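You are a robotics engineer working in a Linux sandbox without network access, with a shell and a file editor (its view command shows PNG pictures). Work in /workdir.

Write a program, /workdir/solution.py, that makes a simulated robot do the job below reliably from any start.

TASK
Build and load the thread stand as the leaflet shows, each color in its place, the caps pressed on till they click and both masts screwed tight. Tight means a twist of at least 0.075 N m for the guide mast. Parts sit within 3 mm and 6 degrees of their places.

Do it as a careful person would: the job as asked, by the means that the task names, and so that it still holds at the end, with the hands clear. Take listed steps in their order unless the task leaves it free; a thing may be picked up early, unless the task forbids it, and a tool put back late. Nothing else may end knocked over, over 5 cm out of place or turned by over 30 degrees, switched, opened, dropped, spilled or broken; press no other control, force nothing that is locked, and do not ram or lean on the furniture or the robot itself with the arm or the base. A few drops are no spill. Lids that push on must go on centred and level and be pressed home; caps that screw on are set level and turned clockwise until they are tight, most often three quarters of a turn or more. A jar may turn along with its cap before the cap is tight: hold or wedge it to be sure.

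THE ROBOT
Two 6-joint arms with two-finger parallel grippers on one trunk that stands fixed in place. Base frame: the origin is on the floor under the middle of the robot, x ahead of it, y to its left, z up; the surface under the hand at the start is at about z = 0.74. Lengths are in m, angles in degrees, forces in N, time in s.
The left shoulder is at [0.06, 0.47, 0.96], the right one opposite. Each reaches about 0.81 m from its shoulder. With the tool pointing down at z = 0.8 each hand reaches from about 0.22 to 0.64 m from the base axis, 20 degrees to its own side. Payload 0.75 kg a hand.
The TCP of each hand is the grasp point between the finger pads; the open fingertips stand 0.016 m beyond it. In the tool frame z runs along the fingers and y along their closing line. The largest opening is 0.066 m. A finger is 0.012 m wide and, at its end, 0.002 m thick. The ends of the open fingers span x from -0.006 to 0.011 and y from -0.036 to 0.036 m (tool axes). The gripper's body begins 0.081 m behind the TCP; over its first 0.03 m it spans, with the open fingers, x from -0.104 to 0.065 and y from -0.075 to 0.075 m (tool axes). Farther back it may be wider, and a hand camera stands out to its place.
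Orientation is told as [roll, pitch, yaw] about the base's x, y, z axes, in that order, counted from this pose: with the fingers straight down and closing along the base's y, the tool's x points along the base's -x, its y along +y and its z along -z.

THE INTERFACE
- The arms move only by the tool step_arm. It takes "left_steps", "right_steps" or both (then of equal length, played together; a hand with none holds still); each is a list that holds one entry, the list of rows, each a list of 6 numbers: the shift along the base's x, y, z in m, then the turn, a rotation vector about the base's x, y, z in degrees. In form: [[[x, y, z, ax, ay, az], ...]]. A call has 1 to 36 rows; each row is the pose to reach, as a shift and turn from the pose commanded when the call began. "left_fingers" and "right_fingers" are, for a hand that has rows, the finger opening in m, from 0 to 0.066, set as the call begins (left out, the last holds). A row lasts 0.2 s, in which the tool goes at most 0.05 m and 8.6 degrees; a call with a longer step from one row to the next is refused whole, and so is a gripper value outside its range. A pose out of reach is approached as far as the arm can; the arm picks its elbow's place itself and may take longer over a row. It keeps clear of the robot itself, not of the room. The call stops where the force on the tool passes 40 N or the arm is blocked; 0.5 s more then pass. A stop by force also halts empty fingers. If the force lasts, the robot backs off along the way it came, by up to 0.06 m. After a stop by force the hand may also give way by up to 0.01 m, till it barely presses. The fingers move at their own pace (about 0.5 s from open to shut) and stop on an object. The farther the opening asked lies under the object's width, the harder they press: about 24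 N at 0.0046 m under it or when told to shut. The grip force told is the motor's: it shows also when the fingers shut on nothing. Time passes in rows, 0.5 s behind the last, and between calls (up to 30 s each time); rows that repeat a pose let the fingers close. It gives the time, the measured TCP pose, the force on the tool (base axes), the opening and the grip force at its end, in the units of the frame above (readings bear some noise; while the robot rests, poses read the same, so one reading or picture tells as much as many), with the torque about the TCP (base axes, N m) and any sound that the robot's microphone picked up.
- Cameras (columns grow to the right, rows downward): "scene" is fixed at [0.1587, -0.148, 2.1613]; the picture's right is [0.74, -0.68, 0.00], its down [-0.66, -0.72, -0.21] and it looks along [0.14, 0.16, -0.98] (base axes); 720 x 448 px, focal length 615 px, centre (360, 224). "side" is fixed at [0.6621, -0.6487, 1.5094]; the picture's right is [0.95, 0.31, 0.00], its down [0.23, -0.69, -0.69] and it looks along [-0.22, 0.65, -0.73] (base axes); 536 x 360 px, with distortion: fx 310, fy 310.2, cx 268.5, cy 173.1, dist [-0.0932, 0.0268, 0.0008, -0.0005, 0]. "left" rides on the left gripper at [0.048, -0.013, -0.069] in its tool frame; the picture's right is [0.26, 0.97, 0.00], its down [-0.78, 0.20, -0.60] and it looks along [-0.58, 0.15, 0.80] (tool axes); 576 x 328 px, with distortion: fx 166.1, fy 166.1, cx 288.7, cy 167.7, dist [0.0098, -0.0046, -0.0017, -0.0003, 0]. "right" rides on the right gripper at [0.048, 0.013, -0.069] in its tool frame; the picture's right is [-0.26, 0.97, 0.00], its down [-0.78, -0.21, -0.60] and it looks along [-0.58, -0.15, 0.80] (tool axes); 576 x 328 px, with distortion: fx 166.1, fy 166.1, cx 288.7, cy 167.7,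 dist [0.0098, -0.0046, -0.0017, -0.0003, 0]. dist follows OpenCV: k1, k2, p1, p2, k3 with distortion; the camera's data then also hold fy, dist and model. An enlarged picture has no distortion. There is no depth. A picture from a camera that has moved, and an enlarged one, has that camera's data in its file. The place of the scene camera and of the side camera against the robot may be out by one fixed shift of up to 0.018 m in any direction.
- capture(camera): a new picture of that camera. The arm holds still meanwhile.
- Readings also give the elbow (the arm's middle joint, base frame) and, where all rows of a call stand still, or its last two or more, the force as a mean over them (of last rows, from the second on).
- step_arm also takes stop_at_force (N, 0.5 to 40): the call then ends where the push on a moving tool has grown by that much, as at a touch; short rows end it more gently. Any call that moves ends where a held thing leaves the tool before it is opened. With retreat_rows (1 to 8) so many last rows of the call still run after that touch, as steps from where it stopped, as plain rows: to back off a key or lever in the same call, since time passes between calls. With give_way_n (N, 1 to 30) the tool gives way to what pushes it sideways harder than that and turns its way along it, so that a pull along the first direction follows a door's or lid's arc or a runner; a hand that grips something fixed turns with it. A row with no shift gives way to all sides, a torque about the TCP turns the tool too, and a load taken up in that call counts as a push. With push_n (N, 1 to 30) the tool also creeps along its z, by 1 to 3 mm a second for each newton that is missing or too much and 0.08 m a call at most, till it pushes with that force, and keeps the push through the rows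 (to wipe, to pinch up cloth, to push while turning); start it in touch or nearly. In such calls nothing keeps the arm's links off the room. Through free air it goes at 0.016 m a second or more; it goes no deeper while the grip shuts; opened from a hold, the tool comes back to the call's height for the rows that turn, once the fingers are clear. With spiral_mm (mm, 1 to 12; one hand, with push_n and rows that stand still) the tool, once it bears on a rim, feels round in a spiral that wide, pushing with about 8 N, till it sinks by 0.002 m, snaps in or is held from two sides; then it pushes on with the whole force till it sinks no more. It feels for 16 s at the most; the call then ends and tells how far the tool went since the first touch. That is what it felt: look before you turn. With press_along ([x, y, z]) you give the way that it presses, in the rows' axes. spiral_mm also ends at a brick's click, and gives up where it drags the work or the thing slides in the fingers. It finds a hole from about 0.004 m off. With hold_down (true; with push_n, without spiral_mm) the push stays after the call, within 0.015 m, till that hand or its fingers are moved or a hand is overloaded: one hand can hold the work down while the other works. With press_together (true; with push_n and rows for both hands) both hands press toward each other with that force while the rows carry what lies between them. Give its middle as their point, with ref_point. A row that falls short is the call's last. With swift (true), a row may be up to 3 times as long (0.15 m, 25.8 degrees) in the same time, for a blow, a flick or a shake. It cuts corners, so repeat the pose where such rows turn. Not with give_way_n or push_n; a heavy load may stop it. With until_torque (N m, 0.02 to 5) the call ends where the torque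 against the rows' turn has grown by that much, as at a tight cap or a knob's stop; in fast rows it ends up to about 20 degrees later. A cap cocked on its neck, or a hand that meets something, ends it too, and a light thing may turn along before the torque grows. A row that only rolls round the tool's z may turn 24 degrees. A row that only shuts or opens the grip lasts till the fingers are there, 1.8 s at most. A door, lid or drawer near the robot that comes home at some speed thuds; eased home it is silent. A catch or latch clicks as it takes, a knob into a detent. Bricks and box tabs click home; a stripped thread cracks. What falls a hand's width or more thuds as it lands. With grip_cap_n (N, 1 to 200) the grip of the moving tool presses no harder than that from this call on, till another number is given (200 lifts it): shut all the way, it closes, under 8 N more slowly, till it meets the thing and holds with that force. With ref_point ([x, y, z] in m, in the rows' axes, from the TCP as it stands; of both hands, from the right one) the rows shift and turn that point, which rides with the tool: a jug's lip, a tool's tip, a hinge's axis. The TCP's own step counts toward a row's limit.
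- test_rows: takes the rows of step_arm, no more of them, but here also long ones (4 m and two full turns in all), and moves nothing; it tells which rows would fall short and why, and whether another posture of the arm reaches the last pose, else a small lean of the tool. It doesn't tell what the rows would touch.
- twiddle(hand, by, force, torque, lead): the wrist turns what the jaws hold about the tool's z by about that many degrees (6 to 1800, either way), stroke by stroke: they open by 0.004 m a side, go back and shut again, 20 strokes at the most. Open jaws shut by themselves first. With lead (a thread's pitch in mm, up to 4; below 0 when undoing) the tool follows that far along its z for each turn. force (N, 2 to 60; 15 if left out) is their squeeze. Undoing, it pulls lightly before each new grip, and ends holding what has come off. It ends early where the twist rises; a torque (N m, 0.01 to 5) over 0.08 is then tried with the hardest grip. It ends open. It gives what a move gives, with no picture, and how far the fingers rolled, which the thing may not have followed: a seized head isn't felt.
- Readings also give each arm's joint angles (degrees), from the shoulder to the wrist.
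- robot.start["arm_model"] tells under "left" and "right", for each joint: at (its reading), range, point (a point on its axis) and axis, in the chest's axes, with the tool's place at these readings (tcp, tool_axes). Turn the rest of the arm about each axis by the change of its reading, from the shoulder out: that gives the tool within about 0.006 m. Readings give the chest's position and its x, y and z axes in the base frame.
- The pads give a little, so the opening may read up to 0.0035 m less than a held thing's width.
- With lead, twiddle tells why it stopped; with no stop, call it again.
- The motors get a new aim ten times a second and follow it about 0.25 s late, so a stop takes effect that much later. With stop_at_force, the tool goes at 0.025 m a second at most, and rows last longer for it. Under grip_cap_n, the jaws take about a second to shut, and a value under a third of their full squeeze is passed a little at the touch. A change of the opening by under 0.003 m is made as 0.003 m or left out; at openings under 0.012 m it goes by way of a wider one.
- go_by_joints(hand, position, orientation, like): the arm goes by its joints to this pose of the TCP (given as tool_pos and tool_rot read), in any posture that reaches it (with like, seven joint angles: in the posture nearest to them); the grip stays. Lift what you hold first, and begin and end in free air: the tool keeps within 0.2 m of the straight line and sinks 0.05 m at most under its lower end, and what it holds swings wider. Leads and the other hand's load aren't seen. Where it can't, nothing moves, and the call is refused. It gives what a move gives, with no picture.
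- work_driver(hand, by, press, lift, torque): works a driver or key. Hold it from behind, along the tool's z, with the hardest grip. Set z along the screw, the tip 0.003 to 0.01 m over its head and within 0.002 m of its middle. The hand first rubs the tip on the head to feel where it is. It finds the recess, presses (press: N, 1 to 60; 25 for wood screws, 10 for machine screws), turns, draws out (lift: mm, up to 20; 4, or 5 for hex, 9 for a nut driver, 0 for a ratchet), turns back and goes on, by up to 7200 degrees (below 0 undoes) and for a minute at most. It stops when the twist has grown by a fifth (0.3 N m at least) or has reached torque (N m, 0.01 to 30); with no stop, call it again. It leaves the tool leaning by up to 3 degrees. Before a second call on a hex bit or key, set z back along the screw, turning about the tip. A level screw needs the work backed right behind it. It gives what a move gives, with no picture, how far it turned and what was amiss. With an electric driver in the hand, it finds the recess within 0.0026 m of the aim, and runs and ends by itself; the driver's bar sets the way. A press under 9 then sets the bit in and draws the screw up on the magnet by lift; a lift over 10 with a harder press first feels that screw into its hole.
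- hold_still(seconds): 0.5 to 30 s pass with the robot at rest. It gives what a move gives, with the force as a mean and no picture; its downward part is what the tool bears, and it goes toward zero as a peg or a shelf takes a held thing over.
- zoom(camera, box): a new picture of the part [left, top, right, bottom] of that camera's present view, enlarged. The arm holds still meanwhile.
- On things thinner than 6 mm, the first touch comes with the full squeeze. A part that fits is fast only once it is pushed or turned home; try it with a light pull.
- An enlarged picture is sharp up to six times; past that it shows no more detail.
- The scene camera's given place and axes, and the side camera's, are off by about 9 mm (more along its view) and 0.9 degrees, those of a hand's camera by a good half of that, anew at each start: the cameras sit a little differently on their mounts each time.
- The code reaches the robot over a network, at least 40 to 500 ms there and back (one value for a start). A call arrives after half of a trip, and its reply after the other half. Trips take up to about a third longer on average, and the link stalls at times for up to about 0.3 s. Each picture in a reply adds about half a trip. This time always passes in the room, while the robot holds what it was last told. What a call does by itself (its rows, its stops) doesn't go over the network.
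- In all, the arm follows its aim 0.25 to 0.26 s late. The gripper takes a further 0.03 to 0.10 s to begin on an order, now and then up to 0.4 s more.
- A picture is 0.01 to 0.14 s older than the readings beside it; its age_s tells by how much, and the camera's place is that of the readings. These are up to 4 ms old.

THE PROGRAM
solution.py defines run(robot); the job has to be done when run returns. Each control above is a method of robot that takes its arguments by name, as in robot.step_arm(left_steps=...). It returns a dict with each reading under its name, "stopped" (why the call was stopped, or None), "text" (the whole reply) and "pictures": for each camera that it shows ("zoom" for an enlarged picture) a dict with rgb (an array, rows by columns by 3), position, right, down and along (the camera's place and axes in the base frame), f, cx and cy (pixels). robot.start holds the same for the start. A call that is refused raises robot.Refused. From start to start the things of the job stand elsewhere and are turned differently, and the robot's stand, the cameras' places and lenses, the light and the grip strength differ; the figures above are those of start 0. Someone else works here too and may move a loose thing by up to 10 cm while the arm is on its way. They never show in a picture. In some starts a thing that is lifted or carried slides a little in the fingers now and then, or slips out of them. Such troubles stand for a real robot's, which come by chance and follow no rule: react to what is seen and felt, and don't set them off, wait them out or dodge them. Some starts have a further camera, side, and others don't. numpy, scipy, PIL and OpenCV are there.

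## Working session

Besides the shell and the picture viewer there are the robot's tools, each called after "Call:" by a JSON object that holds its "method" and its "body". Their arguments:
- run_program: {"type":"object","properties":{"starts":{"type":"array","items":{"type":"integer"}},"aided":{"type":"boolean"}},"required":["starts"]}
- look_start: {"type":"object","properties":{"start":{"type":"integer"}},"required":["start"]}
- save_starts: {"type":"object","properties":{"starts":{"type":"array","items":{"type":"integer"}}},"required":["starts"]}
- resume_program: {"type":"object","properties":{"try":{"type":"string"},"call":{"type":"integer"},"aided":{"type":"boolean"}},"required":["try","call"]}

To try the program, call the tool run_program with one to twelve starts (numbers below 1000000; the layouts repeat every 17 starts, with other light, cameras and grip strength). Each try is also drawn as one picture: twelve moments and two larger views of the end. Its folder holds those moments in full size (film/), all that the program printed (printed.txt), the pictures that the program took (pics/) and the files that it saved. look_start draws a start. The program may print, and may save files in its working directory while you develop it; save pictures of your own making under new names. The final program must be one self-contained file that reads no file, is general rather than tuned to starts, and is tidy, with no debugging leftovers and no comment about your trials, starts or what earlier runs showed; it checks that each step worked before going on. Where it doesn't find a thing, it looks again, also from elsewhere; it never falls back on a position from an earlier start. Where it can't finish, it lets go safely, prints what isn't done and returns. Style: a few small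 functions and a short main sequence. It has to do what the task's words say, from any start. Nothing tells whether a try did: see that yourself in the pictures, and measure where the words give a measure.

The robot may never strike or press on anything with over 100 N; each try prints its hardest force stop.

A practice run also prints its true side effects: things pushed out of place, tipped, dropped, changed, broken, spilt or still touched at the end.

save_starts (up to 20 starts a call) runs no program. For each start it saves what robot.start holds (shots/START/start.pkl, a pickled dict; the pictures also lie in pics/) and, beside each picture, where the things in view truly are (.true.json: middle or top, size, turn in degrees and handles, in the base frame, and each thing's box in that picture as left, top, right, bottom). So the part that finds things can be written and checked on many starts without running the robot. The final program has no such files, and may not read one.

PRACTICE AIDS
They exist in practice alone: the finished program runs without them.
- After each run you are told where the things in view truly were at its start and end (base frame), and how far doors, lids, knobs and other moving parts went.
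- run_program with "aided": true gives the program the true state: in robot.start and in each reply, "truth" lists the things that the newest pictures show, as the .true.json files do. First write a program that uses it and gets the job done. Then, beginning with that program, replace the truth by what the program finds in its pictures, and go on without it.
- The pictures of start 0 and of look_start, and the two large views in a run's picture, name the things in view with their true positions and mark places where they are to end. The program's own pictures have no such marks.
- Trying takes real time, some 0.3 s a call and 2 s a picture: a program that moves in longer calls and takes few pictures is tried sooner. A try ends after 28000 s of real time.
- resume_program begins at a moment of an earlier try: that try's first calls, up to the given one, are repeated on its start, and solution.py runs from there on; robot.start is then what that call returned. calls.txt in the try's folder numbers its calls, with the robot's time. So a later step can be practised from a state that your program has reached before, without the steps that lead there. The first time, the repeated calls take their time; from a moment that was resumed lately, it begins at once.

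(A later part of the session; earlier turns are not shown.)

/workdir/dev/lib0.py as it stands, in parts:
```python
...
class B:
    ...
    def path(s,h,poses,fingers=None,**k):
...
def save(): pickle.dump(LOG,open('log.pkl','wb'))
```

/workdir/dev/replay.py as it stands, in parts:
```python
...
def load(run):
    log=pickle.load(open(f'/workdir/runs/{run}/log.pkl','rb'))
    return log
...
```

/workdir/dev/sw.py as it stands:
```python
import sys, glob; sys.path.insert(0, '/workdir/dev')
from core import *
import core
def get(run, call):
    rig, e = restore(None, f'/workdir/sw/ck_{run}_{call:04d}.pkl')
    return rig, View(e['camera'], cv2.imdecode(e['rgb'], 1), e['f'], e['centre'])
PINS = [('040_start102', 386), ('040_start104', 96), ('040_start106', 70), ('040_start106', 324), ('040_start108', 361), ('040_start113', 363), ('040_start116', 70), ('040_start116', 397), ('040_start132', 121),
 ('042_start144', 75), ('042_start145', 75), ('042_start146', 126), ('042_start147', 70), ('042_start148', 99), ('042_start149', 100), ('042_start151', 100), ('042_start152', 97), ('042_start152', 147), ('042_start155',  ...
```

View /workdir/runs/047_start166/film.png

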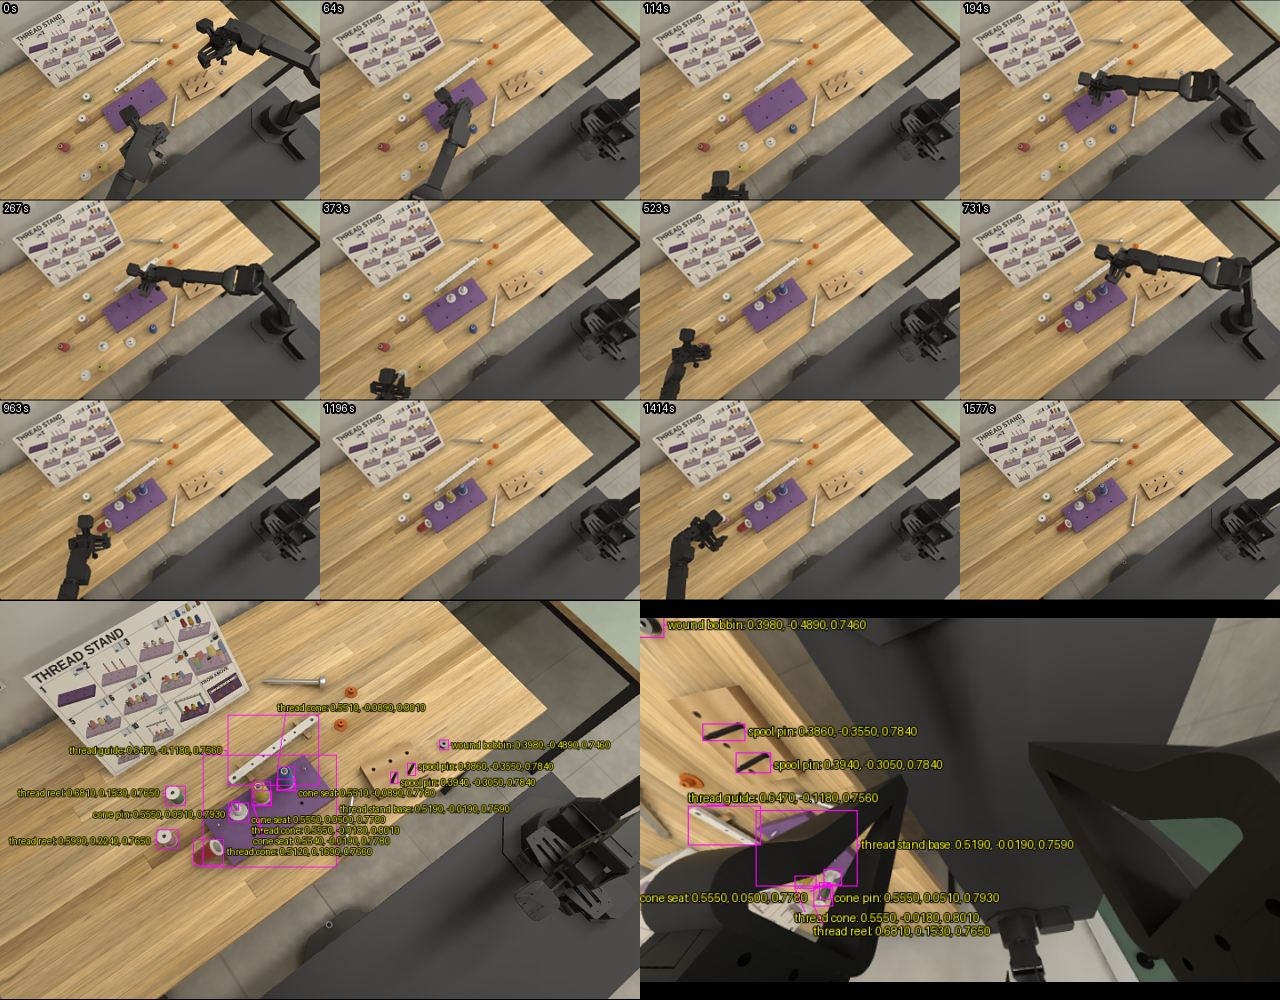

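```bash
cd /workdir; python - <<'EOF'
from PIL import Image
ns=[225,226,228,230,242,243,245,247]
ims=[Image.open('runs/047_start166/see_%04d.jpg'%n) for n in ns]
M=Image.new('RGB',(576*3,328*3))
for k,i in enumerate(ims):
    i.thumbnail((576,328)); M.paste(i,((k%3)*576,(k//3)*328))
M.save('/tmp/m.png')
EOF
cat src/40_vision.py; grep -n "is_standing" -A4 src/10_geometry.py
```

```text
# ---------------------------------------------------------------- pictures

# A fitted pose: its twist from the expected one, the picture's information on it, the share of the outline
# that fits, and its merit.
Fit = namedtuple('Fit', 'x information share merit')
NO_FIT = Fit(np.zeros(6), np.zeros((6, 6)), 0.0, 0.0)


def camera_pose(picture):
    U, _, V = np.linalg.svd(np.c_[picture['right'], picture['down'], picture['along']])
    return frame(picture['position'], U @ V)


def view_of(camera, picture):
    return View(camera, picture['rgb'], picture['f'], np.array([picture['cx'], picture['cy']]) - 0.5)


class View:
    """A picture without distortion; poses given to it are in the camera's frame."""

    def __init__(self, camera, rgb, f, centre):
        self.camera, self.rgb, self.f, self.centre = camera, rgb, f, centre
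        self.size, self.tensors = np.array(rgb.shape[1::-1]), {}

    @cached_property
    def lab(self):
        return cv2.cvtColor(self.rgb.astype(np.float32) / 255, cv2.COLOR_RGB2Lab)

    def around(self, points):
        """The part of the view that shows these points."""
        uv = self.pixels(points)
        low, high = np.clip(uv.min(0) - 50, 0, self.size - 9).astype(int), np.maximum(uv.max(0) + 50, 9).astype(int)
        return View(self.camera, self.rgb[low[1]:high[1], low[0]:high[0]], self.f, self.centre - low)

    def pixels(self, points):
        return self.centre + self.f * points[..., :2] / np.maximum(points[..., 2:], 1e-3)

    def shows(self, uv):
        return (uv > 3).all(-1) & (uv < self.size - 4).all(-1)

    def hue(self):
        """Colour, whatever the light's strength."""
        lab = cv2.GaussianBlur(self.lab, (0, 0), 0.8)
        return lab[..., 1:] / (lab[..., :1] + 16)

    def contrast(self, uv, normals, blur):
        """The step in colour across the normals at the pixels uv (n, k, 2)."""
        if blur not in self.tensors:
            self.tensors[blur] = edge_tensor(self.lab, blur)
        return across(cv2.remap(self.tensors[blur], uv.astype(np.float32), None, cv2.INTER_LINEAR), normals)

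    def outline(self, shape, C, hiders=(), gap=4):
        """The shape's visible edge points, with their pixels and normals."""
        eye = inv(C)[:3, 3]
        points, tangents = shape.edges(eye, gap * norm(eye - shape.middle) / self.f)
        seen = put(C, points)
        uv = self.pixels(seen)
        keep = (seen[:, 2] > 0.01) & self.shows(uv)
        for other, pose, grow in hiders:
            back = inv(pose)
            keep[keep] = ~other.hides(back[:3, 3], put(back, seen[keep]), grow)
        way = unit(self.pixels(put(C, points + 1e-4 * tangents)) - uv)
        return points[keep], uv[keep], np.c_[-way[:, 1], way[:, 0]][keep]

    def match(self, uv, normals, reach, blur):
        """The nearest clear edge along each normal, and a weight for it."""
        k = np.arange(-int(2 * reach) - 1, int(2 * reach) + 2) / 2
        e = self.contrast(uv[:, None] + k[:, None] * normals[:, None], normals[:, None], blur)
        inner = e[:, 1:-1]
        merit = np.minimum(inner, 10 + 0.2 * inner) * np.exp(-(k[1:-1] / reach) ** 2)
        merit *= (inner > e[:, :-2]) & (inner >= e[:, 2:])
        i, j = np.arange(len(uv)), merit.argmax(1) + 1
        a, b, c = e[i, j - 1], e[i, j], e[i, j + 1]
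        found = merit.max(1) > 0
        offset = np.where(found, k[j] + 0.25 * (a - c) / np.minimum(a - 2 * b + c, -1e-6), 0)
        return uv + offset[:, None] * normals, found * np.clip((b - 1.5) / 5, 0, 1)

    def slide(self, uv, normals, spread):
        """Merits and shifts of a whole outline whose place has this covariance in pixels."""
        reach = np.minimum(3.5 * np.sqrt(np.diag(spread)) + 2, 130)
        blur = 1.0 if reach.max() < 14 else 1.5 if reach.max() < 35 else 2.5
        shifts = np.stack(np.meshgrid(*[np.arange(-int(r / blur), int(r / blur) + 1) * blur for r in reach]), -1)
        flat, few = shifts.reshape(-1, 2), slice(None, None, 1 + len(uv) // 120)
        merit = np.minimum(self.contrast(uv[few, None] + flat, normals[few, None], blur), 10).mean(0)
        merit *= np.exp(-0.015 * (flat @ np.linalg.inv(spread + np.eye(2)) * flat).sum(1))
        merit = merit.reshape(shifts.shape[:2]).astype(np.float32)
        peaks = (merit == cv2.dilate(merit, np.ones((5, 5)))) & (merit >= 0.8 * merit.max())
        return zip(merit[peaks], shifts[peaks])


def edge_tensor(lab, blur):
    smooth = cv2.GaussianBlur(lab, (0, 0), blur) * np.float32([1, 1.5, 1.5]) * (blur / 13)
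    gx, gy = cv2.Scharr(smooth, -1, 1, 0), cv2.Scharr(smooth, -1, 0, 1)
    return np.dstack([(gx * gx).sum(2), (gx * gy).sum(2), (gy * gy).sum(2)])


def across(tensor, normals):
    (xx, xy, yy), (nx, ny) = np.moveaxis(tensor, -1, 0), np.moveaxis(normals, -1, 0)
    return np.sqrt(np.maximum(3 * (xx * nx * nx + 2 * xy * nx * ny + yy * ny * ny) - 2 * (xx + yy), 0))


def pixel_slopes(view, C, points):
    """How the points' pixels move with a small twist of their frame: (n, 2, 6)."""
    seen = put(C, points)
    moves = np.stack([np.broadcast_to(a, points.shape) for a in np.eye(3)] + [np.cross(a, points) for a in np.eye(3)], 1)
    moves = moves @ C[:3, :3].T
    slopes = (moves[..., :2] - moves[..., 2:] * (seen[:, :2] / seen[:, 2:])[:, None]) * view.f / seen[:, None, 2:]
    return slopes.transpose(0, 2, 1)


def merit_of(shares, shape, C):
    """Grows with the length of outline that fits, and shrinks with that which doesn't."""
    return (shares - 0.25).sum() * norm(put(C, shape.middle))


def glance(view, shape, C, hiders):
    """The merit of a pose that may be some pixels off."""
    _, uv, normals = view.outline(shape, C, hiders)
    if len(uv) < 12:
        return -np.inf
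    edge, weight = view.match(uv, normals, 5, 1.5)
    return merit_of(weight / (1 + (norm(edge - uv, axis=1) / 4) ** 2), shape, C)


def refine(view, shape, C, prior, x, hiders, reaches):
    """Pulls the pose C @ twist(x) onto the edges."""
    for reach in reaches:
        points, uv, normals = view.outline(shape, C @ twist(x), hiders)
        if len(points) < 12:
            return NO_FIT
        edge, weight = view.match(uv, normals, reach, 1.5 if reach > 4 else 1.0)
        J = (pixel_slopes(view, C @ twist(x), points) * normals[:, :, None]).sum(1)
        off, step = ((edge - uv) * normals).sum(1), np.zeros(6)
        for scale in (0.7, 0.4, 0.3, 0.3):
            w = weight / (1 + ((off - J @ step) / (scale * reach)) ** 2)
            H = J.T @ (J * w[:, None])
            step = np.linalg.solve(H + prior, J.T @ (w * off) - prior @ x)
        x = untwist(twist(x) @ twist(step))
    shares = weight * (abs(off - J @ step) < 1)
    return Fit(x, H, shares.mean(), max(merit_of(shares, shape, C @ twist(x)), 0) * np.exp(-0.015 * x @ prior @ x))


def fit(view, shape, C, spread, hiders=()):
    """Fits a shape that is expected at the pose C with this covariance; as refine, but searches first."""
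    points, uv, normals = view.outline(shape, C, hiders)
    if len(points) < 12:
        return NO_FIT
    slopes = pixel_slopes(view, C, points)
    J, prior = slopes.mean(0), np.linalg.inv(spread)
    gain = spread @ J.T @ np.linalg.inv(J @ spread @ J.T + 0.1 * np.eye(2))
    left = spread - gain @ J @ spread
    rest = np.sqrt(np.einsum('nai,ij,naj->n', slopes, left, slopes).mean())
    count = int(min(rest ** 2 / 2, 60))
    draws = np.random.default_rng(0).multivariate_normal(np.zeros(6), left, count, check_valid='ignore')
    starts = [(np.inf, np.zeros(6))]
    for x in np.vstack([np.zeros(6), draws]):
        uv, normals = view.outline(shape, C @ twist(x), hiders)[1:]
        if len(uv) >= 12:
            starts += [(merit, x + gain @ shift) for merit, shift in view.slide(uv, normals, J @ spread @ J.T)]
    reaches = [r for r in (10, 7, 5) if r < 2.5 * rest] + [3, 2.5, 2, 2]
    fits = [refine(view, shape, C, prior, x, hiders, reaches)
            for _, x in sorted(starts, key=lambda s: -s[0])[:4 + count // 6]]
    return max(fits, key=lambda f: f.merit)

67:def is_standing(T):
68-    return T[2, 2] > 0.7
69-
70-
71-def jacobian(f, x, columns=None, step=1e-5):
```

View /tmp/m.png

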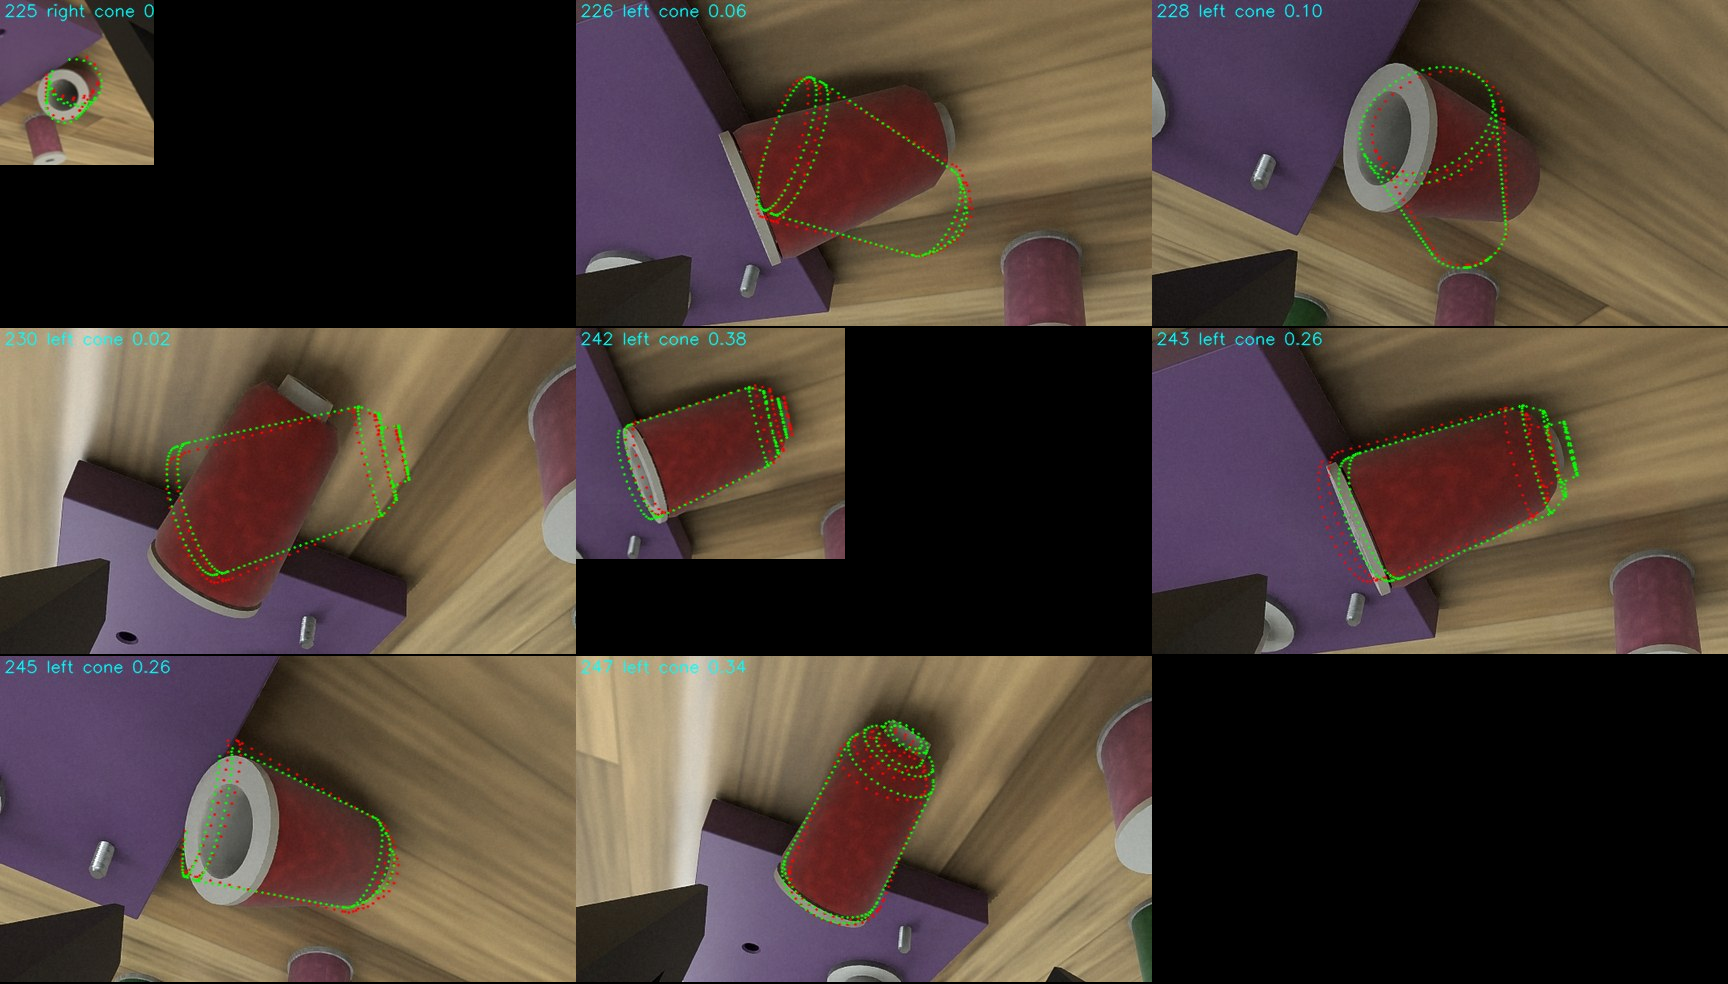

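```bash
cd /workdir; ls -t dev | head -40; for f in dev/sw_all.py dev/sweep_all.py dev/replay.py; do echo "--- $f"; cat $f; done 2>&1 | head -120
```

```text
core.py
plan_guide.py
sweep_all.py
sw_all.py
first_pics.py
zm.py
ends.py
final_043.py
build.py
sv_all.py
ckv.py
sw.py
t_drop.py
plan_cone.py
cks.py
groups.py
final_041.py
trace.py
plan_all.py
inserts.py
record.py
evalphantom.py
evalturn.py
evalfind.py
looks.py
sw_truth
t_cap.py
ck.py
t_swing.py
t_torque.py
t_mast.py
t_prep.py
maps.py
t_reach.py
layout16.pkl
layout15.pkl
layout14.pkl
layout13.pkl
layout12.pkl
layout11.pkl
--- dev/sw_all.py
"runs the present sweep on the saved moments"
import sys; sys.path.insert(0, '/workdir/dev')
from sw import *
core.TR['draw'] = 0
import io, contextlib
cases = PINS if sys.argv[1] == 'pins' else [(f[-21:-9], int(f[-8:-4])) for f in sorted(glob.glob('/workdir/sw/ck_*.pkl')) if not f.endswith('0011.pkl')]
if sys.argv[1] == 'rest': cases = [c for c in cases if c not in PINS]
tiles = []
for run, call in cases:
    rig, v = get(run, call); _, v0 = get(run, 11); w = rig.world
    w.backdrop = View('scene', cv2.pyrDown(v0.rgb), 1, 0).lab
    lost = [t for t in w.things if w.is_lost(t) and not t.carrier and t.kind != 'leaflet']
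    out = io.StringIO()
    with contextlib.redirect_stdout(out): sweep(w, v)
    scans = [l.split('scan ')[1] for l in out.getvalue().splitlines() if 'scan' in l and 'leaflet' not in l]
    print(run[9:], call, v.camera, scans[:1], [(str(t), fmt(put(w.pose(t), t.shape.middle) / MM), 'up %.2f' % w.pose(t)[2, 2]) for t in lost])
    for t in lost:
        if not w.is_lost(t):
            C = inv(w.camera(v.camera)) @ w.pose(t); im = v.rgb.copy()
            for p in v.outline(t.shape, C, w.hiders(v.camera, t), 5)[1]: cv2.circle(im, tuple(int(c) for c in p * 16), 11, (0, 255, 0), -1, cv2.LINE_AA, 4)
            c = v.pixels(put(C, t.shape.middle)); im = cv2.getRectSubPix(im, (240, 200), tuple(map(float, c)))
            cv2.putText(im, '%s %d' % (run[9:], call), (4, 16), 0, .55, (0, 255, 255), 1, cv2.LINE_AA); tiles.append(im[..., ::-1])
tiles += [0 * tiles[0]] * (-len(tiles) % 5)
cv2.imwrite('/tmp/sw_%s.png' % sys.argv[1], np.vstack([np.hstack(tiles[i:i + 5]) for i in range(0, len(tiles), 5)]))
--- dev/sweep_all.py
"first sweep on every saved mosaic; keeps the state just before the masts are sought"
import sys, glob, os; sys.path.insert(0,'/workdir/dev')
from replay import *
core.TR['draw']=0
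import io, contextlib
COUNTS={k:s.count for k,s in SOUGHT.items()}
def first(run):
    log=load(run)
    rig=Rig(Fake(unpack(log[0][2]))); w=rig.world
    for n,a,r in log[1:]:
        if n=='zoom' and a['camera']=='scene': break
        if 'left_tool_pos' in r: rig.take(r)
    v,C=mosaic_of(log)
    return rig,v
if __name__=='__main__':
    os.makedirs('/tmp/sw',exist_ok=True)
    for run in sys.argv[1:]:
        rig,v=first(run); w=rig.world
        out=io.StringIO(); t0=time.process_time()
        with contextlib.redirect_stdout(out):
            [w.add(k,frame([.5,0,-9])) for k,c in COUNTS.items() for _ in range(c)]; sweep(w,v); lost=[t for t in w.things if w.is_lost(t)]
        truth=pickle.load(open(f'/workdir/dev/sw_truth/{run}.pkl','rb')) if os.path.exists(f'/workdir/dev/sw_truth/{run}.pkl') else []
        bad=[]
        for k,p,c in truth:
            m=SHAPES[k].middle; uv=v.pixels(put(c,m))
            ok=[t for t in w.all(k) if t not in lost and norm(v.pixels(put(inv(w.camera('scene'))@w.pose(t),m))-uv)<(6 if k!='leaflet' else 40) and w.pose(t)[:3,2]@p[:3,2]>.98 and (k not in('base','block') or w.pose(t)[:3,0]@p[:3,0]>.98)]
            if not ok: bad.append(k)
        sc={}
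        for l in out.getvalue().splitlines():
            if 'scan' in l: k,x=l.split('scan ')[1].split(' |'); sc.setdefault(k,(sorted(int(y.rstrip('L')) for y in x.split(',') if y.strip())[::-1]+[0]*4))
        print(run,'lost',[str(t) for t in lost],'bad',bad,'%.0fs'%(time.process_time()-t0),len(w.table),' '.join('%s %d/%d'%(k[:4],x[COUNTS[k]-1],x[COUNTS[k]]) for k,x in sc.items()),flush=True)
        pickle.dump([(t.kind,w.pose(t),inv(w.camera('scene'))@w.pose(t)) for t in w.things if t not in lost],open(f'/tmp/sw/{run}.pkl','wb'))
        im=v.rgb.copy()
        for t in w.things:
            if t not in lost:
                for p in v.outline(t.shape,inv(w.camera('scene'))@w.pose(t),(),4)[1]: cv2.circle(im,tuple(int(c) for c in p),2,(0,255,0),-1)
        cv2.imwrite(f'/tmp/sw/{run}.jpg',topdown(View('scene',im,v.f,v.centre),w.camera('scene'),px=.002,x=(.9,.2),y=(.7,-.7))[...,::-1])
--- dev/replay.py
import sys; sys.path.insert(0,'/workdir/dev')
from core import *
import core
KIND={'thread stand base':'base','thread guide':'guide','cone pin':'cone pin','spool pin':'spool pin','cone seat':'seat','thread cone':'cone','thread reel':'reel','wound bobbin':'bobbin'}
class Fake:
    def __init__(s,start): s.start=start
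def load(run):
    log=pickle.load(open(f'/workdir/runs/{run}/log.pkl','rb'))
    return log
def views(log):
    "yields (index, rig, view)"
    rig=Rig(Fake(unpack(log[0][2]))); w=rig.world
    yield 0,rig,None
    for i,(name,args,r) in enumerate(log[1:],1):
        if name=='zoom':
            p=unpack(r)['pictures']['zoom']; c=args['camera']
            if c in SIDE: w.moved(c,polish(c,camera_pose(p)@inv(w.mount[c]),w.q[c]))
            yield i,rig,view_of(c,p)
        elif 'left_tool_pos' in r: rig.take(r)
def mosaic_of(log):
    s=unpack(log[0][2])['pictures']['scene']
    tiles=[unpack(r)['pictures']['zoom'] for n,a,r in log if n=='zoom' and a['camera']=='scene'][:9]
    whole={k:3*s[k] for k in ('f','cx','cy')}; size=tuple(3*np.array(s['rgb'].shape[1::-1]))
    rgb=cv2.resize(s['rgb'],size)
    for t in tiles:
        k=whole['f']/t['f']
        M=np.array([[k,0,whole['cx']-.5-k*(t['cx']-.5)],[0,k,whole['cy']-.5-k*(t['cy']-.5)]])
        cv2.warpAffine(t['rgb'],M,size,rgb,borderMode=cv2.BORDER_TRANSPARENT)
    return view_of('scene',{**whole,'rgb':rgb}),camera_pose(s)
def topdown(v,C,px=.002,x=(1.1,.2),y=(.75,-.75)):
    X,Y=np.meshgrid(np.arange(x[0],x[1],-px),np.arange(y[0],y[1],-px),indexing='ij')
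    uv=v.pixels(put(inv(C),np.dstack([X,Y,0*X+TABLE])))
    return cv2.remap(cv2.GaussianBlur(v.rgb,(0,0),px*400),uv.astype(np.float32),None,cv2.INTER_LINEAR)
```

```bash
cd /workdir; grep -n "Trying" -B14 -A6 runs/047_start158/trace.txt | cut -c1-260 | head -70; echo ======; grep -n "guide does not sit" -B32 -A25 runs/047_start172/trace.txt | cut -c1-160
```

```text
141-#131 grip seat 20.8
142-   see 94 #133 r seat n262 sh 0.66 sur 0.7 d[0.4 0.6 0.0] r[0.2 -0.3 -1.3]
143-#133 == leg seat right cost 0.9 goal held t246
144-#135 swung right [-0.1 -0.1 0.3 0.9 -0.2 -0.8]
145-   see 95 #137 r base n4 sh 0.00 sur 0.0 d[0.0 0.0 0.0] r[0.0 0.0 0.0]
146-   see 96 #137 r base n4 sh 0.00 sur 0.0 d[0.0 0.0 0.0] r[0.0 0.0 0.0]
147-   see 97 #138 r base n2 sh 0.00 sur 0.0 d[0.0 0.0 0.0] r[0.0 0.0 0.0]
148-   see 98 #138 r cone_pin n33 sh 0.79 sur 1.7 d[1.6 0.9 0.6] r[0.8 1.5 0.1]
149-   see 99 #138 r seat n191 sh 0.54 sur 2.8 d[0.0 0.4 -0.4] r[1.3 -0.5 15.5] MOVED 11
150-   see 100 #140 r base n51 sh 0.85 sur 0.4 d[-0.5 -1.2 -0.1] r[0.0 0.0 0.0]
151-   see 101 #141 r base n49 sh 0.87 sur 0.6 d[-0.1 -0.1 -0.0] r[-0.0 0.0 -0.0]
152-   see 102 #141 r cone_pin n26 sh 0.79 sur 1.3 d[0.0 -0.4 -0.1] r[1.2 1.2 -0.0]
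153-   see 103 #141 r seat n220 sh 0.63 sur 5.0 d[-0.4 0.2 -0.0] r[1.6 0.2 80.2] MOVED 5
154-#141 over [-1.0 1.5 84.6]
155:Trying again, as the right arm was held up (it fell short).
156-   see 104 #144 r seat n264 sh 0.67 sur 0.4 d[-0.1 0.3 0.1] r[0.5 -0.0 -0.2]
157-#146 swung right [0.1 0.3 0.3 -0.7 0.6 0.7]
158-   see 105 #156 s base n354 sh 0.74 sur 1.6 d[1.3 1.6 6.5] r[-0.0 -0.1 0.1]
159-   see 106 #156 s guide n228 sh 0.97 sur 0.4 d[0.1 0.6 2.4] r[0.1 0.1 0.0]
160-   see 107 #156 s block n149 sh 0.84 sur 0.6 d[-1.0 -0.4 -0.9] r[0.0 -0.1 -0.1]
161-   see 108 #156 s cap n74 sh 0.81 sur 0.2 d[-0.2 -0.3 -0.9] r[0.0 -0.0 -0.0]
--
339-   see 231 #298 r seat n33 sh 0.70 sur 0.7 d[-0.3 -0.0 0.4] r[0.2 0.4 -0.0]
340-   see 232 #298 r cone n262 sh 0.78 sur 0.2 d[0.0 0.0 0.0] r[0.0 -0.0 0.0]
341-#298 seen [0.0 0.1 64.7] entry 72
342-#299 down [-1.9 0.8 0.6] [1.6 0.8 5.4]
343-   see 233 #302 r base n78 sh 0.80 sur 0.9 d[-0.1 -0.8 -0.4] r[0.0 0.1 0.0]
344-   see 234 #303 r base n53 sh 0.88 sur 1.7 d[-0.2 0.2 -0.4] r[0.0 0.1 -0.0]
345-   see 235 #303 r cone_pin n20 sh 0.49 sur 0.6 d[-0.0 0.0 0.2] r[-0.4 -0.4 0.0]
346-   see 236 #303 r seat n33 sh 0.68 sur 1.9 d[0.2 1.0 0.2] r[-0.4 -0.4 0.0] MOVED 7
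347-   see 237 #303 r cone n224 sh 0.69 sur 2.9 d[-1.8 -0.3 0.5] r[-0.1 0.0 0.0]
348-#303 left yellow cone [-0.9 0.6 0.2] tilt [0.3 0.0]
349-#303 == leg red cone left cost 1.0 goal  t558
350-   see 238 #306 l cone n216 sh 0.78 sur 1.6 d[-0.6 0.2 -0.3] r[0.2 0.3 -3.4]
351-   see 239 #308 l cone n229 sh 0.51 sur 1.5 d[1.7 -0.6 -0.0] r[-0.3 -0.1 2.6]
352-   see 240 #308 l cone n227 sh 0.51 sur 1.5 d[1.7 -0.7 -0.0] r[-0.4 -0.2 1.8]
353:Trying again, as the red cone is not where it was.
354-   see 241 #318 s base n318 sh 0.78 sur 1.4 d[1.1 1.3 5.5] r[0.0 -0.1 0.0]
355-   see 242 #318 s guide n228 sh 0.97 sur 0.3 d[0.0 0.4 1.7] r[0.1 0.0 0.0]
356-   see 243 #318 s block n148 sh 0.83 sur 0.6 d[-0.8 -0.8 -1.8] r[0.0 -0.1 -0.1]
357-   see 244 #318 s cap n74 sh 0.78 sur 0.3 d[-0.3 -0.4 -1.1] r[0.0 -0.0 -0.0]
358-   see 245 #318 s cap n73 sh 0.85 sur 0.2 d[-0.2 -0.3 -1.0] r[0.0 -0.0 0.0]
359-   see 246 #318 s cone n131 sh 0.86 sur 0.7 d[-0.2 -0.1 -2.5] r[0.0 -0.0 0.5]
======
820-   see 522 #855 s mast n54 sh 0.93 sur 0.9 d[0.3 -0.3 -0.2] r[1.0 -0.2 -0.0]
821-   see 523 #855 s mast n0 sh 0.00 sur 0.0 d[0.0 0.0 0.0] r[0.0 0.0 0.0]
822-   see 524 #855 s guide n67 sh 0.79 sur 3.7 d[-1.6 0.3 -2.1] r[-0.2 -0.2 -0.5]
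823-   see 525 #857 l base n31 sh 0.75 sur 0.4 d[-0.7 1.5 -0.0] r[0.0 0.0 -0.2]
824-   see 526 #857 l mast n0 sh 0.00 sur 0.0 d[0.0 0.0 0.0] r[0.0 0.0 0.0]
825-   see 527 #857 l mast n0 sh 0.00 sur 0.0 d[0.0 0.0 0.0] r[0.0 0.0 0.0]
826-   see 528 #857 l guide n198 sh 0.92 sur 0.8 d[0.1 -0.3 -0.2] r[0.0 0.0 0.1]
827-   see 529 #858 s base n179 sh 0.95 sur 1.5 d[0.5 0.2 4.1] r[0.0 -0.2 0.0]
828-   see 530 #858 s mast n56 sh 0.96 sur 0.3 d[0.1 -0.0 -0.2] r[0.4 0.1 -0.0]
829-   see 531 #858 s mast n0 sh 0.00 sur 0.0 d[0.0 0.0 0.0] r[0.0 0.0 0.0]
830-   see 532 #858 s guide n66 sh 0.77 sur 1.8 d[-0.6 0.3 -3.1] r[0.3 0.0 -0.2]
831-#858 over [0.3 0.5 19.3]
832-#859 read [-1.0 -0.6 2.0] [-5.2 3.1 2.2]
833-   see 533 #860 l base n30 sh 0.69 sur 0.3 d[-0.1 1.1 -0.0] r[0.0 -0.0 -0.2]
834-   see 534 #860 l mast n19 sh 0.46 sur 1.8 d[-0.1 0.0 0.5] r[2.6 0.3 -0.0] MOVED 25
835-   see 535 #860 l mast n0 sh 0.00 sur 0.0 d[0.0 0.0 0.0] r[0.0 0.0 0.0]
836-   see 536 #860 l guide n192 sh 0.92 sur 0.9 d[0.1 -0.3 0.1] r[-0.2 0.0 0.1]
837-   see 537 #861 s base n185 sh 0.97 sur 1.6 d[0.5 0.2 4.3] r[0.0 -0.2 0.0]
838-   see 538 #861 s mast n80 sh 0.83 sur 1.3 d[0.0 0.2 -0.2] r[-1.8 0.0 -0.0] MOVED 13
839-   see 539 #861 s mast n0 sh 0.00 sur 0.0 d[0.0 0.0 0.0] r[0.0 0.0 0.0]
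840-   see 540 #861 s guide n57 sh 0.69 sur 1.5 d[-0.3 0.6 -2.4] r[0.1 0.0 -0.1]
841-#861 seen [-0.9 -0.8 2.2] entry 14
842-#862 down [-0.7 -0.8 2.3] [-0.5 1.4 6.4]
843-   see 541 #865 l base n34 sh 0.68 sur 0.2 d[0.2 0.7 -0.0] r[0.0 -0.0 -0.1]
844-   see 542 #865 l mast n18 sh 0.43 sur 1.0 d[-0.0 -0.0 -0.3] r[-0.7 -1.3 0.0]
845-   see 543 #865 l mast n0 sh 0.00 sur 0.0 d[0.0 0.0 0.0] r[0.0 0.0 0.0]
846-   see 544 #865 l guide n189 sh 0.97 sur 2.5 d[-0.6 -1.3 2.8] r[-0.4 0.0 0.1] MOVED 12
847-   see 545 #866 s base n183 sh 0.97 sur 1.5 d[0.5 0.2 4.3] r[0.0 -0.1 0.0]
848-   see 546 #866 s mast n69 sh 0.90 sur 0.2 d[0.1 -0.1 -0.6] r[-0.1 -0.1 0.0]
849-   see 547 #866 s mast n0 sh 0.00 sur 0.0 d[0.0 0.0 0.0] r[0.0 0.0 0.0]
850-   see 548 #866 s guide n55 sh 0.71 sur 1.3 d[-0.5 0.5 -2.9] r[0.1 -0.2 -0.0]
851-#866 left guide [-0.5 -0.4 3.2] tilt [-0.0 0.3]
852:Trying again, as the guide does not sit in its place.
853-   see 549 #877 s base n197 sh 0.76 sur 1.3 d[0.4 0.1 3.7] r[-0.0 0.1 0.0]
854-   see 550 #877 s block n167 sh 0.60 sur 1.2 d[-0.3 -0.9 -3.0] r[0.1 0.1 0.0]
855-   see 551 #879 l base n120 sh 0.90 sur 1.0 d[0.2 -0.6 0.8] r[-0.0 -0.2 0.1]
856-   see 552 #881 l guide n194 sh 0.98 sur 1.6 d[0.2 -0.6 -2.6] r[0.2 -1.1 0.1]
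857-#881 == leg guide left cost 1.9 goal  t1860
858-   see 553 #883 l guide n213 sh 0.95 sur 2.4 d[-0.2 0.4 -2.0] r[0.0 1.2 0.4]
859-   see 554 #885 l guide n251 sh 0.94 sur 1.1 d[0.0 0.3 0.1] r[-0.1 1.4 0.1]
860-#886 at [-0.1 0.0 -0.4]
861-#887 grip guide 21.5
862-   see 555 #889 l guide n265 sh 0.81 sur 0.8 d[-0.2 0.3 -0.2] r[0.1 0.6 -0.1]
863-#889 == leg guide left cost 1.4 goal held t1872
864-   see 556 #891 l base n7 sh 0.00 sur 0.0 d[0.0 0.0 0.0] r[0.0 0.0 0.0]
865-   see 557 #891 l base n7 sh 0.00 sur 0.0 d[0.0 0.0 0.0] r[0.0 0.0 0.0]
866-   see 558 #891 l mast n0 sh 0.00 sur 0.0 d[0.0 0.0 0.0] r[0.0 0.0 0.0]
867-   see 559 #891 l mast n0 sh 0.00 sur 0.0 d[0.0 0.0 0.0] r[0.0 0.0 0.0]
868-   see 560 #891 l guide n184 sh 0.79 sur 0.7 d[-0.0 0.0 0.2] r[-0.3 0.0 -0.1]
869-   see 561 #892 s base n158 sh 0.98 sur 1.3 d[0.5 0.1 3.9] r[-0.0 -0.1 -0.0]
870-   see 562 #892 s mast n89 sh 0.92 sur 0.6 d[0.3 -0.4 -1.5] r[-0.4 -0.2 0.0]
871-   see 563 #892 s mast n0 sh 0.00 sur 0.0 d[0.0 0.0 0.0] r[0.0 0.0 0.0]
872-   see 564 #892 s guide n61 sh 0.87 sur 0.9 d[-0.4 -0.1 -1.6] r[0.2 -0.1 -0.1]
873-   see 565 #894 l base n9 sh 1.00 sur 1.0 d[-0.3 -3.7 0.2] r[-0.0 0.0 -0.3]
874-   see 566 #894 l mast n1 sh 0.00 sur 0.0 d[0.0 0.0 0.0] r[0.0 0.0 0.0]
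875-   see 567 #894 l mast n0 sh 0.00 sur 0.0 d[0.0 0.0 0.0] r[0.0 0.0 0.0]
876-   see 568 #894 l guide n184 sh 0.79 sur 0.6 d[-0.0 0.1 0.1] r[-0.2 -0.0 -0.1]
877-   see 569 #895 s base n171 sh 0.96 sur 1.3 d[0.5 0.2 4.0] r[0.0 -0.1 -0.0]
```

```bash
cd /workdir; cat dev/sw.py dev/ckv.py dev/ck.py 2>/dev/null | head -90; grep -n "left guide\|down \[" runs/047_start*/trace.txt | grep "left guide"; sed -n '/== leg guide/,$p' runs/047_start172/trace.txt | grep -v "   see" | cut -c1-150; python - <<'EOF'
import sys; sys.path.insert(0,'/workdir/dev')
from replay import *
log=load('047_start158')
print(log[142][0], log[142][1], log[142][2]['text'])
EOF
```

```text
import sys, glob; sys.path.insert(0, '/workdir/dev')
from core import *
import core
def get(run, call):
    rig, e = restore(None, f'/workdir/sw/ck_{run}_{call:04d}.pkl')
    return rig, View(e['camera'], cv2.imdecode(e['rgb'], 1), e['f'], e['centre'])
PINS = [('040_start102', 386), ('040_start104', 96), ('040_start106', 70), ('040_start106', 324), ('040_start108', 361), ('040_start113', 363), ('040_start116', 70), ('040_start116', 397), ('040_start132', 121),
 ('042_start144', 75), ('042_start145', 75), ('042_start146', 126), ('042_start147', 70), ('042_start148', 99), ('042_start149', 100), ('042_start151', 100), ('042_start152', 97), ('042_start152', 147), ('042_start155', 79)]
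"cks.py run call: replays and saves world and view before each sweep"
import sys, os, glob, pickle, io, contextlib, re, numpy as np, cv2
run, upto = sys.argv[1], int(sys.argv[2])
d = f'/workdir/runs/{run}/'
G = {'__name__': 'sol'}; exec(compile(open(d + 'solution.py').read(), 'solution.py', 'exec'), G)
log = pickle.load(open(d + 'log.pkl', 'rb'))
zooms = sorted(glob.glob(d + 'pics/*_zoom.png'), key=lambda f: int(os.path.basename(f).split('_')[0]))
class Stop(BaseException): pass
class Refused(Exception): pass
class Fake:
    Refused = Refused
    def __init__(s):
        s.start = G['unpack'](log[0][2]); s.i = s.z = s.refused = 0
    def __getattr__(s, name):
        def f(**k):
            if s.i >= upto: raise Stop
            n, a, r = log[s.i + 1]
            if name == 'go_by_joints' and (n != name or np.abs(np.subtract(a['like'], k['like'])).max() > 0.2):
                s.refused += 1; raise Refused('replay')
            assert n == name, (s.i, n, name)
            s.i += 1; r = G['unpack'](r); G['TR']['calls'] = s.i
            if n == 'zoom':
                if s.z < len(zooms):
                    im = cv2.imread(zooms[s.z])[..., ::-1].copy()
                    if np.abs(im.astype(int) - r['pictures']['zoom']['rgb']).mean() < 3: r['pictures']['zoom']['rgb'] = im
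                s.z += 1
            return r
        return f
G['TR']['draw'] = 0
rigs = []; init = G['Rig'].__init__
def hook(self, robot): rigs.append(self); init(self, robot)
G['Rig'].__init__ = hook
sweep0 = G['turn_round']
def sweep(world, view, thing):
    if G['TR']['calls'] < 60 or 'pin' not in thing.kind: return sweep0(world, view, thing)
    cwd = os.getcwd(); os.chdir('/workdir/sv')
    G['checkpoint'](rigs[0], '%s_%04d' % (run, G['TR']['calls']), camera=view.camera, rgb=cv2.imencode('.png', view.rgb)[1], f=view.f, centre=view.centre, index=world.things.index(thing))
    os.chdir(cwd); return sweep0(world, view, thing)
G['turn_round'] = sweep
os.chdir('/tmp'); fake = Fake()
main = G['run'].__closure__[0].cell_contents
with contextlib.redirect_stdout(open('/tmp/ck_%s_%d.txt' % (run, upto), 'w')):
    try: main(fake)
    except Stop: pass
"ck.py run call [out]: replays a try's own program on its log up to that call (trace numbering) and saves a checkpoint"
import sys, os, glob, pickle, io, contextlib, re, numpy as np, cv2
run, upto = sys.argv[1], int(sys.argv[2])
d = f'/workdir/runs/{run}/'
G = {'__name__': 'sol'}; exec(compile(open(d + 'solution.py').read(), 'solution.py', 'exec'), G)
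log = pickle.load(open(d + 'log.pkl', 'rb'))
zooms = sorted(glob.glob(d + 'pics/*_zoom.png'), key=lambda f: int(os.path.basename(f).split('_')[0]))
class Stop(BaseException): pass
class Refused(Exception): pass
class Fake:
    Refused = Refused
    def __init__(s):
        s.start = G['unpack'](log[0][2]); s.i = s.z = s.refused = 0
    def __getattr__(s, name):
        def f(**k):
            if s.i >= upto: raise Stop
            n, a, r = log[s.i + 1]
            if name == 'go_by_joints' and (n != name or np.abs(np.subtract(a['like'], k['like'])).max() > 0.2):
                s.refused += 1; raise Refused('replay')
            assert n == name, (s.i, n, name)
            s.i += 1; r = G['unpack'](r); G['TR']['calls'] = s.i
            if n == 'zoom':
                if s.z < len(zooms):
                    im = cv2.imread(zooms[s.z])[..., ::-1].copy()
                    if np.abs(im.astype(int) - r['pictures']['zoom']['rgb']).mean() < 3: r['pictures']['zoom']['rgb'] = im
                s.z += 1
            return r
        return f
G['TR']['draw'] = 0
rigs = []; init = G['Rig'].__init__
def hook(self, robot): rigs.append(self); init(self, robot)
G['Rig'].__init__ = hook
os.chdir('/tmp'); fake = Fake()
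main = G['run'].__closure__[0].cell_contents
with contextlib.redirect_stdout(open('/tmp/ck_%s_%d.txt' % (run, upto), 'w')):
    try: main(fake)
    except Stop: pass
os.chdir(d); G['checkpoint'](rigs[0], str(upto))
runs/047_start158/trace.txt:912:#920 left guide [-0.4 -0.4 0.3] tilt [-0.4 0.0]
runs/047_start165/trace.txt:830:#825 left guide [0.4 0.5 0.6] tilt [0.2 -0.1]
runs/047_start168/trace.txt:831:#830 left guide [-0.5 -0.0 1.6] tilt [-3.1 -0.2]
runs/047_start169/trace.txt:908:#961 left guide [0.2 0.6 2.1] tilt [0.4 -0.3]
runs/047_start170/trace.txt:796:#807 left guide [-0.2 -0.4 2.0] tilt [-1.3 0.1]
runs/047_start171/trace.txt:794:#802 left guide [-1.9 0.1 2.0] tilt [0.7 -0.1]
runs/047_start172/trace.txt:806:#842 left guide [-1.7 -2.7 -0.6] tilt [-0.4 -0.3]
runs/047_start172/trace.txt:851:#866 left guide [-0.5 -0.4 3.2] tilt [-0.0 0.3]
runs/047_start172/trace.txt:910:#906 left guide [-0.2 -0.3 0.2] tilt [0.1 0.1]
runs/047_start173/trace.txt:918:#913 left guide [0.2 -1.0 2.1] tilt [0.6 0.4]
runs/047_start174/trace.txt:754:#775 left guide [0.3 -0.6 2.6] tilt [-0.1 0.1]
runs/047_start175/trace.txt:941:#934 left guide [0.7 -0.6 1.5] tilt [-4.8 -0.1]
#821 == leg guide left cost 3.2 stop  t1740
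#827 at [-0.8 2.5 0.1]
#828 grip guide 21.5
#830 == leg guide left cost 0.5 stop held t1763
#833 swung left [0.2 -0.3 0.2 0.3 -0.3 -0.8]
#837 over [2.2 1.4 10.3]
#838 read [-1.1 -1.6 1.1] [-4.2 0.8 6.3]
#839 seen [-1.1 -1.6 1.0] entry 0
#842 left guide [-1.7 -2.7 -0.6] tilt [-0.4 -0.3]
#842 == leg guide left cost 2.6 goal  t1800
#844 swung left [-0.1 -0.1 0.1 1.2 0.5 -1.1]
#849 at [0.7 -0.3 -0.0]
#850 grip guide 21.3
#852 == leg guide left cost 1.6 goal held t1816
#858 over [0.3 0.5 19.3]
#859 read [-1.0 -0.6 2.0] [-5.2 3.1 2.2]
#861 seen [-0.9 -0.8 2.2] entry 14
#862 down [-0.7 -0.8 2.3] [-0.5 1.4 6.4]
#866 left guide [-0.5 -0.4 3.2] tilt [-0.0 0.3]
Trying again, as the guide does not sit in its place.
#881 == leg guide left cost 1.9 goal  t1860
#886 at [-0.1 0.0 -0.4]
#887 grip guide 21.5
#889 == leg guide left cost 1.4 goal held t1872
#895 over [1.2 1.2 28.4]
#898 over [-0.0 0.3 22.1]
#899 read [-0.5 -0.4 3.4] [1.9 -0.9 3.1]
#901 seen [-0.6 -0.4 3.3] entry 14
#902 down [-0.5 -0.6 0.7] [2.6 -0.3 7.6]
#906 left guide [-0.2 -0.3 0.2] tilt [0.1 0.1]
step_arm {'right_steps': [[[0.00030970087726323037, -5.6318531940213745e-06, -0.0007821333173103628, -0.015194662521940166, 0.05827875205750401, -3.048490859764833], [0.0010129298026528843, -0.0001357007248377895, -0.000511441145162661, 0.14439823216330863, -0.03681047905030195, -6.082299015274184], [0.0016951974951523452, -0.0003148866894970015, -0.0002675404882308552, 0.3028216553249688, -0.13124686258763346, -9.120035397402035], [0.002353650312426736, -0.0005412080586902901, -5.045488148114341e-05, 0.4601560464019002, -0.22528348181574911, -12.161748597353652], [0.0029854263289268435, -0.0008125042383859693, 0.00013974792692228455, 0.6164884834496248, -0.3191389186652263, -15.207503650851056], [0.0035876745561244094, -0.0011264435105793336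, 0.0003029658876050334, 0.7719118562343497, -0.4130023649050037, -18.25738406776175], [0.004157568822225954, -0.0014805351230540997, 0.0004390711842379158, 0.9265235860399318, -0.5070377891991131, -21.311495008032107], [0.004692315610303255, -0.0018721447969227978, 0.0005479182293373075, 1.0804241709471847, -0.601387530011125, -24.369967756005995], [0.005189154622127656, -0.0022985133663735724, 0.000629351517591803, 1.2337157152695304, -0.6961755472356143, -27.432965817523232], [0.0056453501380511195, -0.0027567787754806394, 0.0006832134924711353, 1.3865005217930988, -0.7915104963684341, -30.500693183093627], [0.0060581702051725195, -0.0032440022063442986, 0.0007093524674890439, 1.5388797686421756, -0.8874887659307872, -33.57340561856225], [0.007894123533630948, -0.00592839780418658, 0.0007093524674890439, 1.5366898520405516, -0.8923121527685305, -33.91337821428907], [0.008257750537545738, -0.006443762319967267, 0.0007076306120894493, 1.6885649145713522, -0.9895270629537328, -36.99139306664385], [0.008572239266306791, -0.006981821183232456, 0.0006779320447658499, 1.840234352955725, -1.0875592970175154, -40.0751285685788], [0.00883455161889335, -0.0075396159379877425, 0.0006201711758140327, 1.9917881158065707, -1.1864894517975166, -43.1651199078773], [0.009041298228030348, -0.008114309143686577, 0.0005343016432997061, 2.1433093465151316, -1.2864020087729797, -46.26207366186026], [0.00918848418808127, -0.00870329544402565, 0.00042032658412261004, 2.2948718621399515, -1.3873929310604547, -49.3669451951244], [0.009271080902009676, -0.009304381863319555, 0.0002783118232720927, 2.446536115301093, -1.4895814709718178, -52.48106700208689], [0.009282262726646895, -0.009916106947277153, 0.0001084055143398821, 2.598342024217113, -1.5931303687595781, -55.60637590902961], [0.009211931025302933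, -0.010538366503429347, -8.91271598203458e-05, 2.75029486744157, -1.6982842614679665, -58.745851416233904], [0.0090435091347002, -0.01117381134806772, -0.0003138302466149101, 2.9023338989765106, -1.8054528635712468, -61.90446826852413], [0.008745642028984979, -0.011831605495969816, -0.0005648624263867585, 3.0542490796293658, -1.915427253234897, -65.09166971813093], [0.00824302748659489, -0.012541230822964572, -0.0008402874227705359, 2.93099408353176, -1.837186406081281, -68.08679221390142], [0.006038728030632434, -0.015060496627736647, -0.0014153474688072265, 3.0879462659540713, -1.9199757827935064, -71.28013304918511], [0.006038728030632434, -0.015060496627736647, -0.0014153474688072265, 3.3585481495097778, -2.1213019613853152, -71.52338433432054], [0.0017388476824643506, -0.020061589857626627, -0.002421243213502011, 3.517890345715617, -2.164355901574309, -74.50699143281567], [-0.0025121493744580947, -0.02484986263514216, -0.0034130907584037917, 3.6766992578639655, -2.2088718338104667, -77.49172452863517], [-0.006707913953336753, -0.029414061895674748, -0.004390452155407787, 3.8351204246274087, -2.2549187710700487, -80.47762936300416], [-0.010841349196603511, -0.03374420581373633, -0.00535291306915342, 3.993291728914685, -2.3025606125691396, -83.46475598716941], [-0.014904667539410998, -0.03783155640251734, -0.006300069744508696, 4.151342118571488, -2.3518571560253982, -86.45315817654493], [-0.014904667539410998, -0.03783155640251734, -0.006300069744508696, 4.151342118571488, -2.3518571560253982, -86.45315817654493]]]} clock: 265.7
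left_tool_pos: [0.0586, 0.2958, 1.0205]
left_tool_rot: [-0.2, -1.9, -89.9]
left_ft_force: [0.6, -0.7, -0.5]
left_torque: [-0.01, -0.01, 0.01]
left_width: 0.066
left_gripper_force: 0.1
left_joint angles: [90.2, -36.8, 0.0, 129.8, 0.2, 85.1, 0.2]
left_elbow: [0.06, 0.602, 1.236]
right_tool_pos: [0.5109, -0.1698, 0.88]
right_tool_rot: [2.4, -52.1, -69.6]
right_ft_force: [-14.6, -17.3, 1.0]
right_torque: [0.11, -0.15, 0.2]
right_width: 0.0205
right_gripper_force: 33.3
right_joint angles: [48.9, 62.5, 0.0, 35.7, 132.7, -104.3, -65.4]
right_elbow: [0.2528, -0.249, 1.046]
right hand out of reach, approached as far as the arm can: row 24 (row 24: joint 5 at its end (1 is at the shoulder); short by 0.002 m and 4.0 degrees)
right joints allow a turn about the tool's z of: [240.0, -110.0]
chest position: [0.0, -0.0001, 0.9602]
chest axes: [[1.0, 0.0, 0.0], [0.0, 1.0, 0.0], [0.0, 0.0, 1.0]]
```

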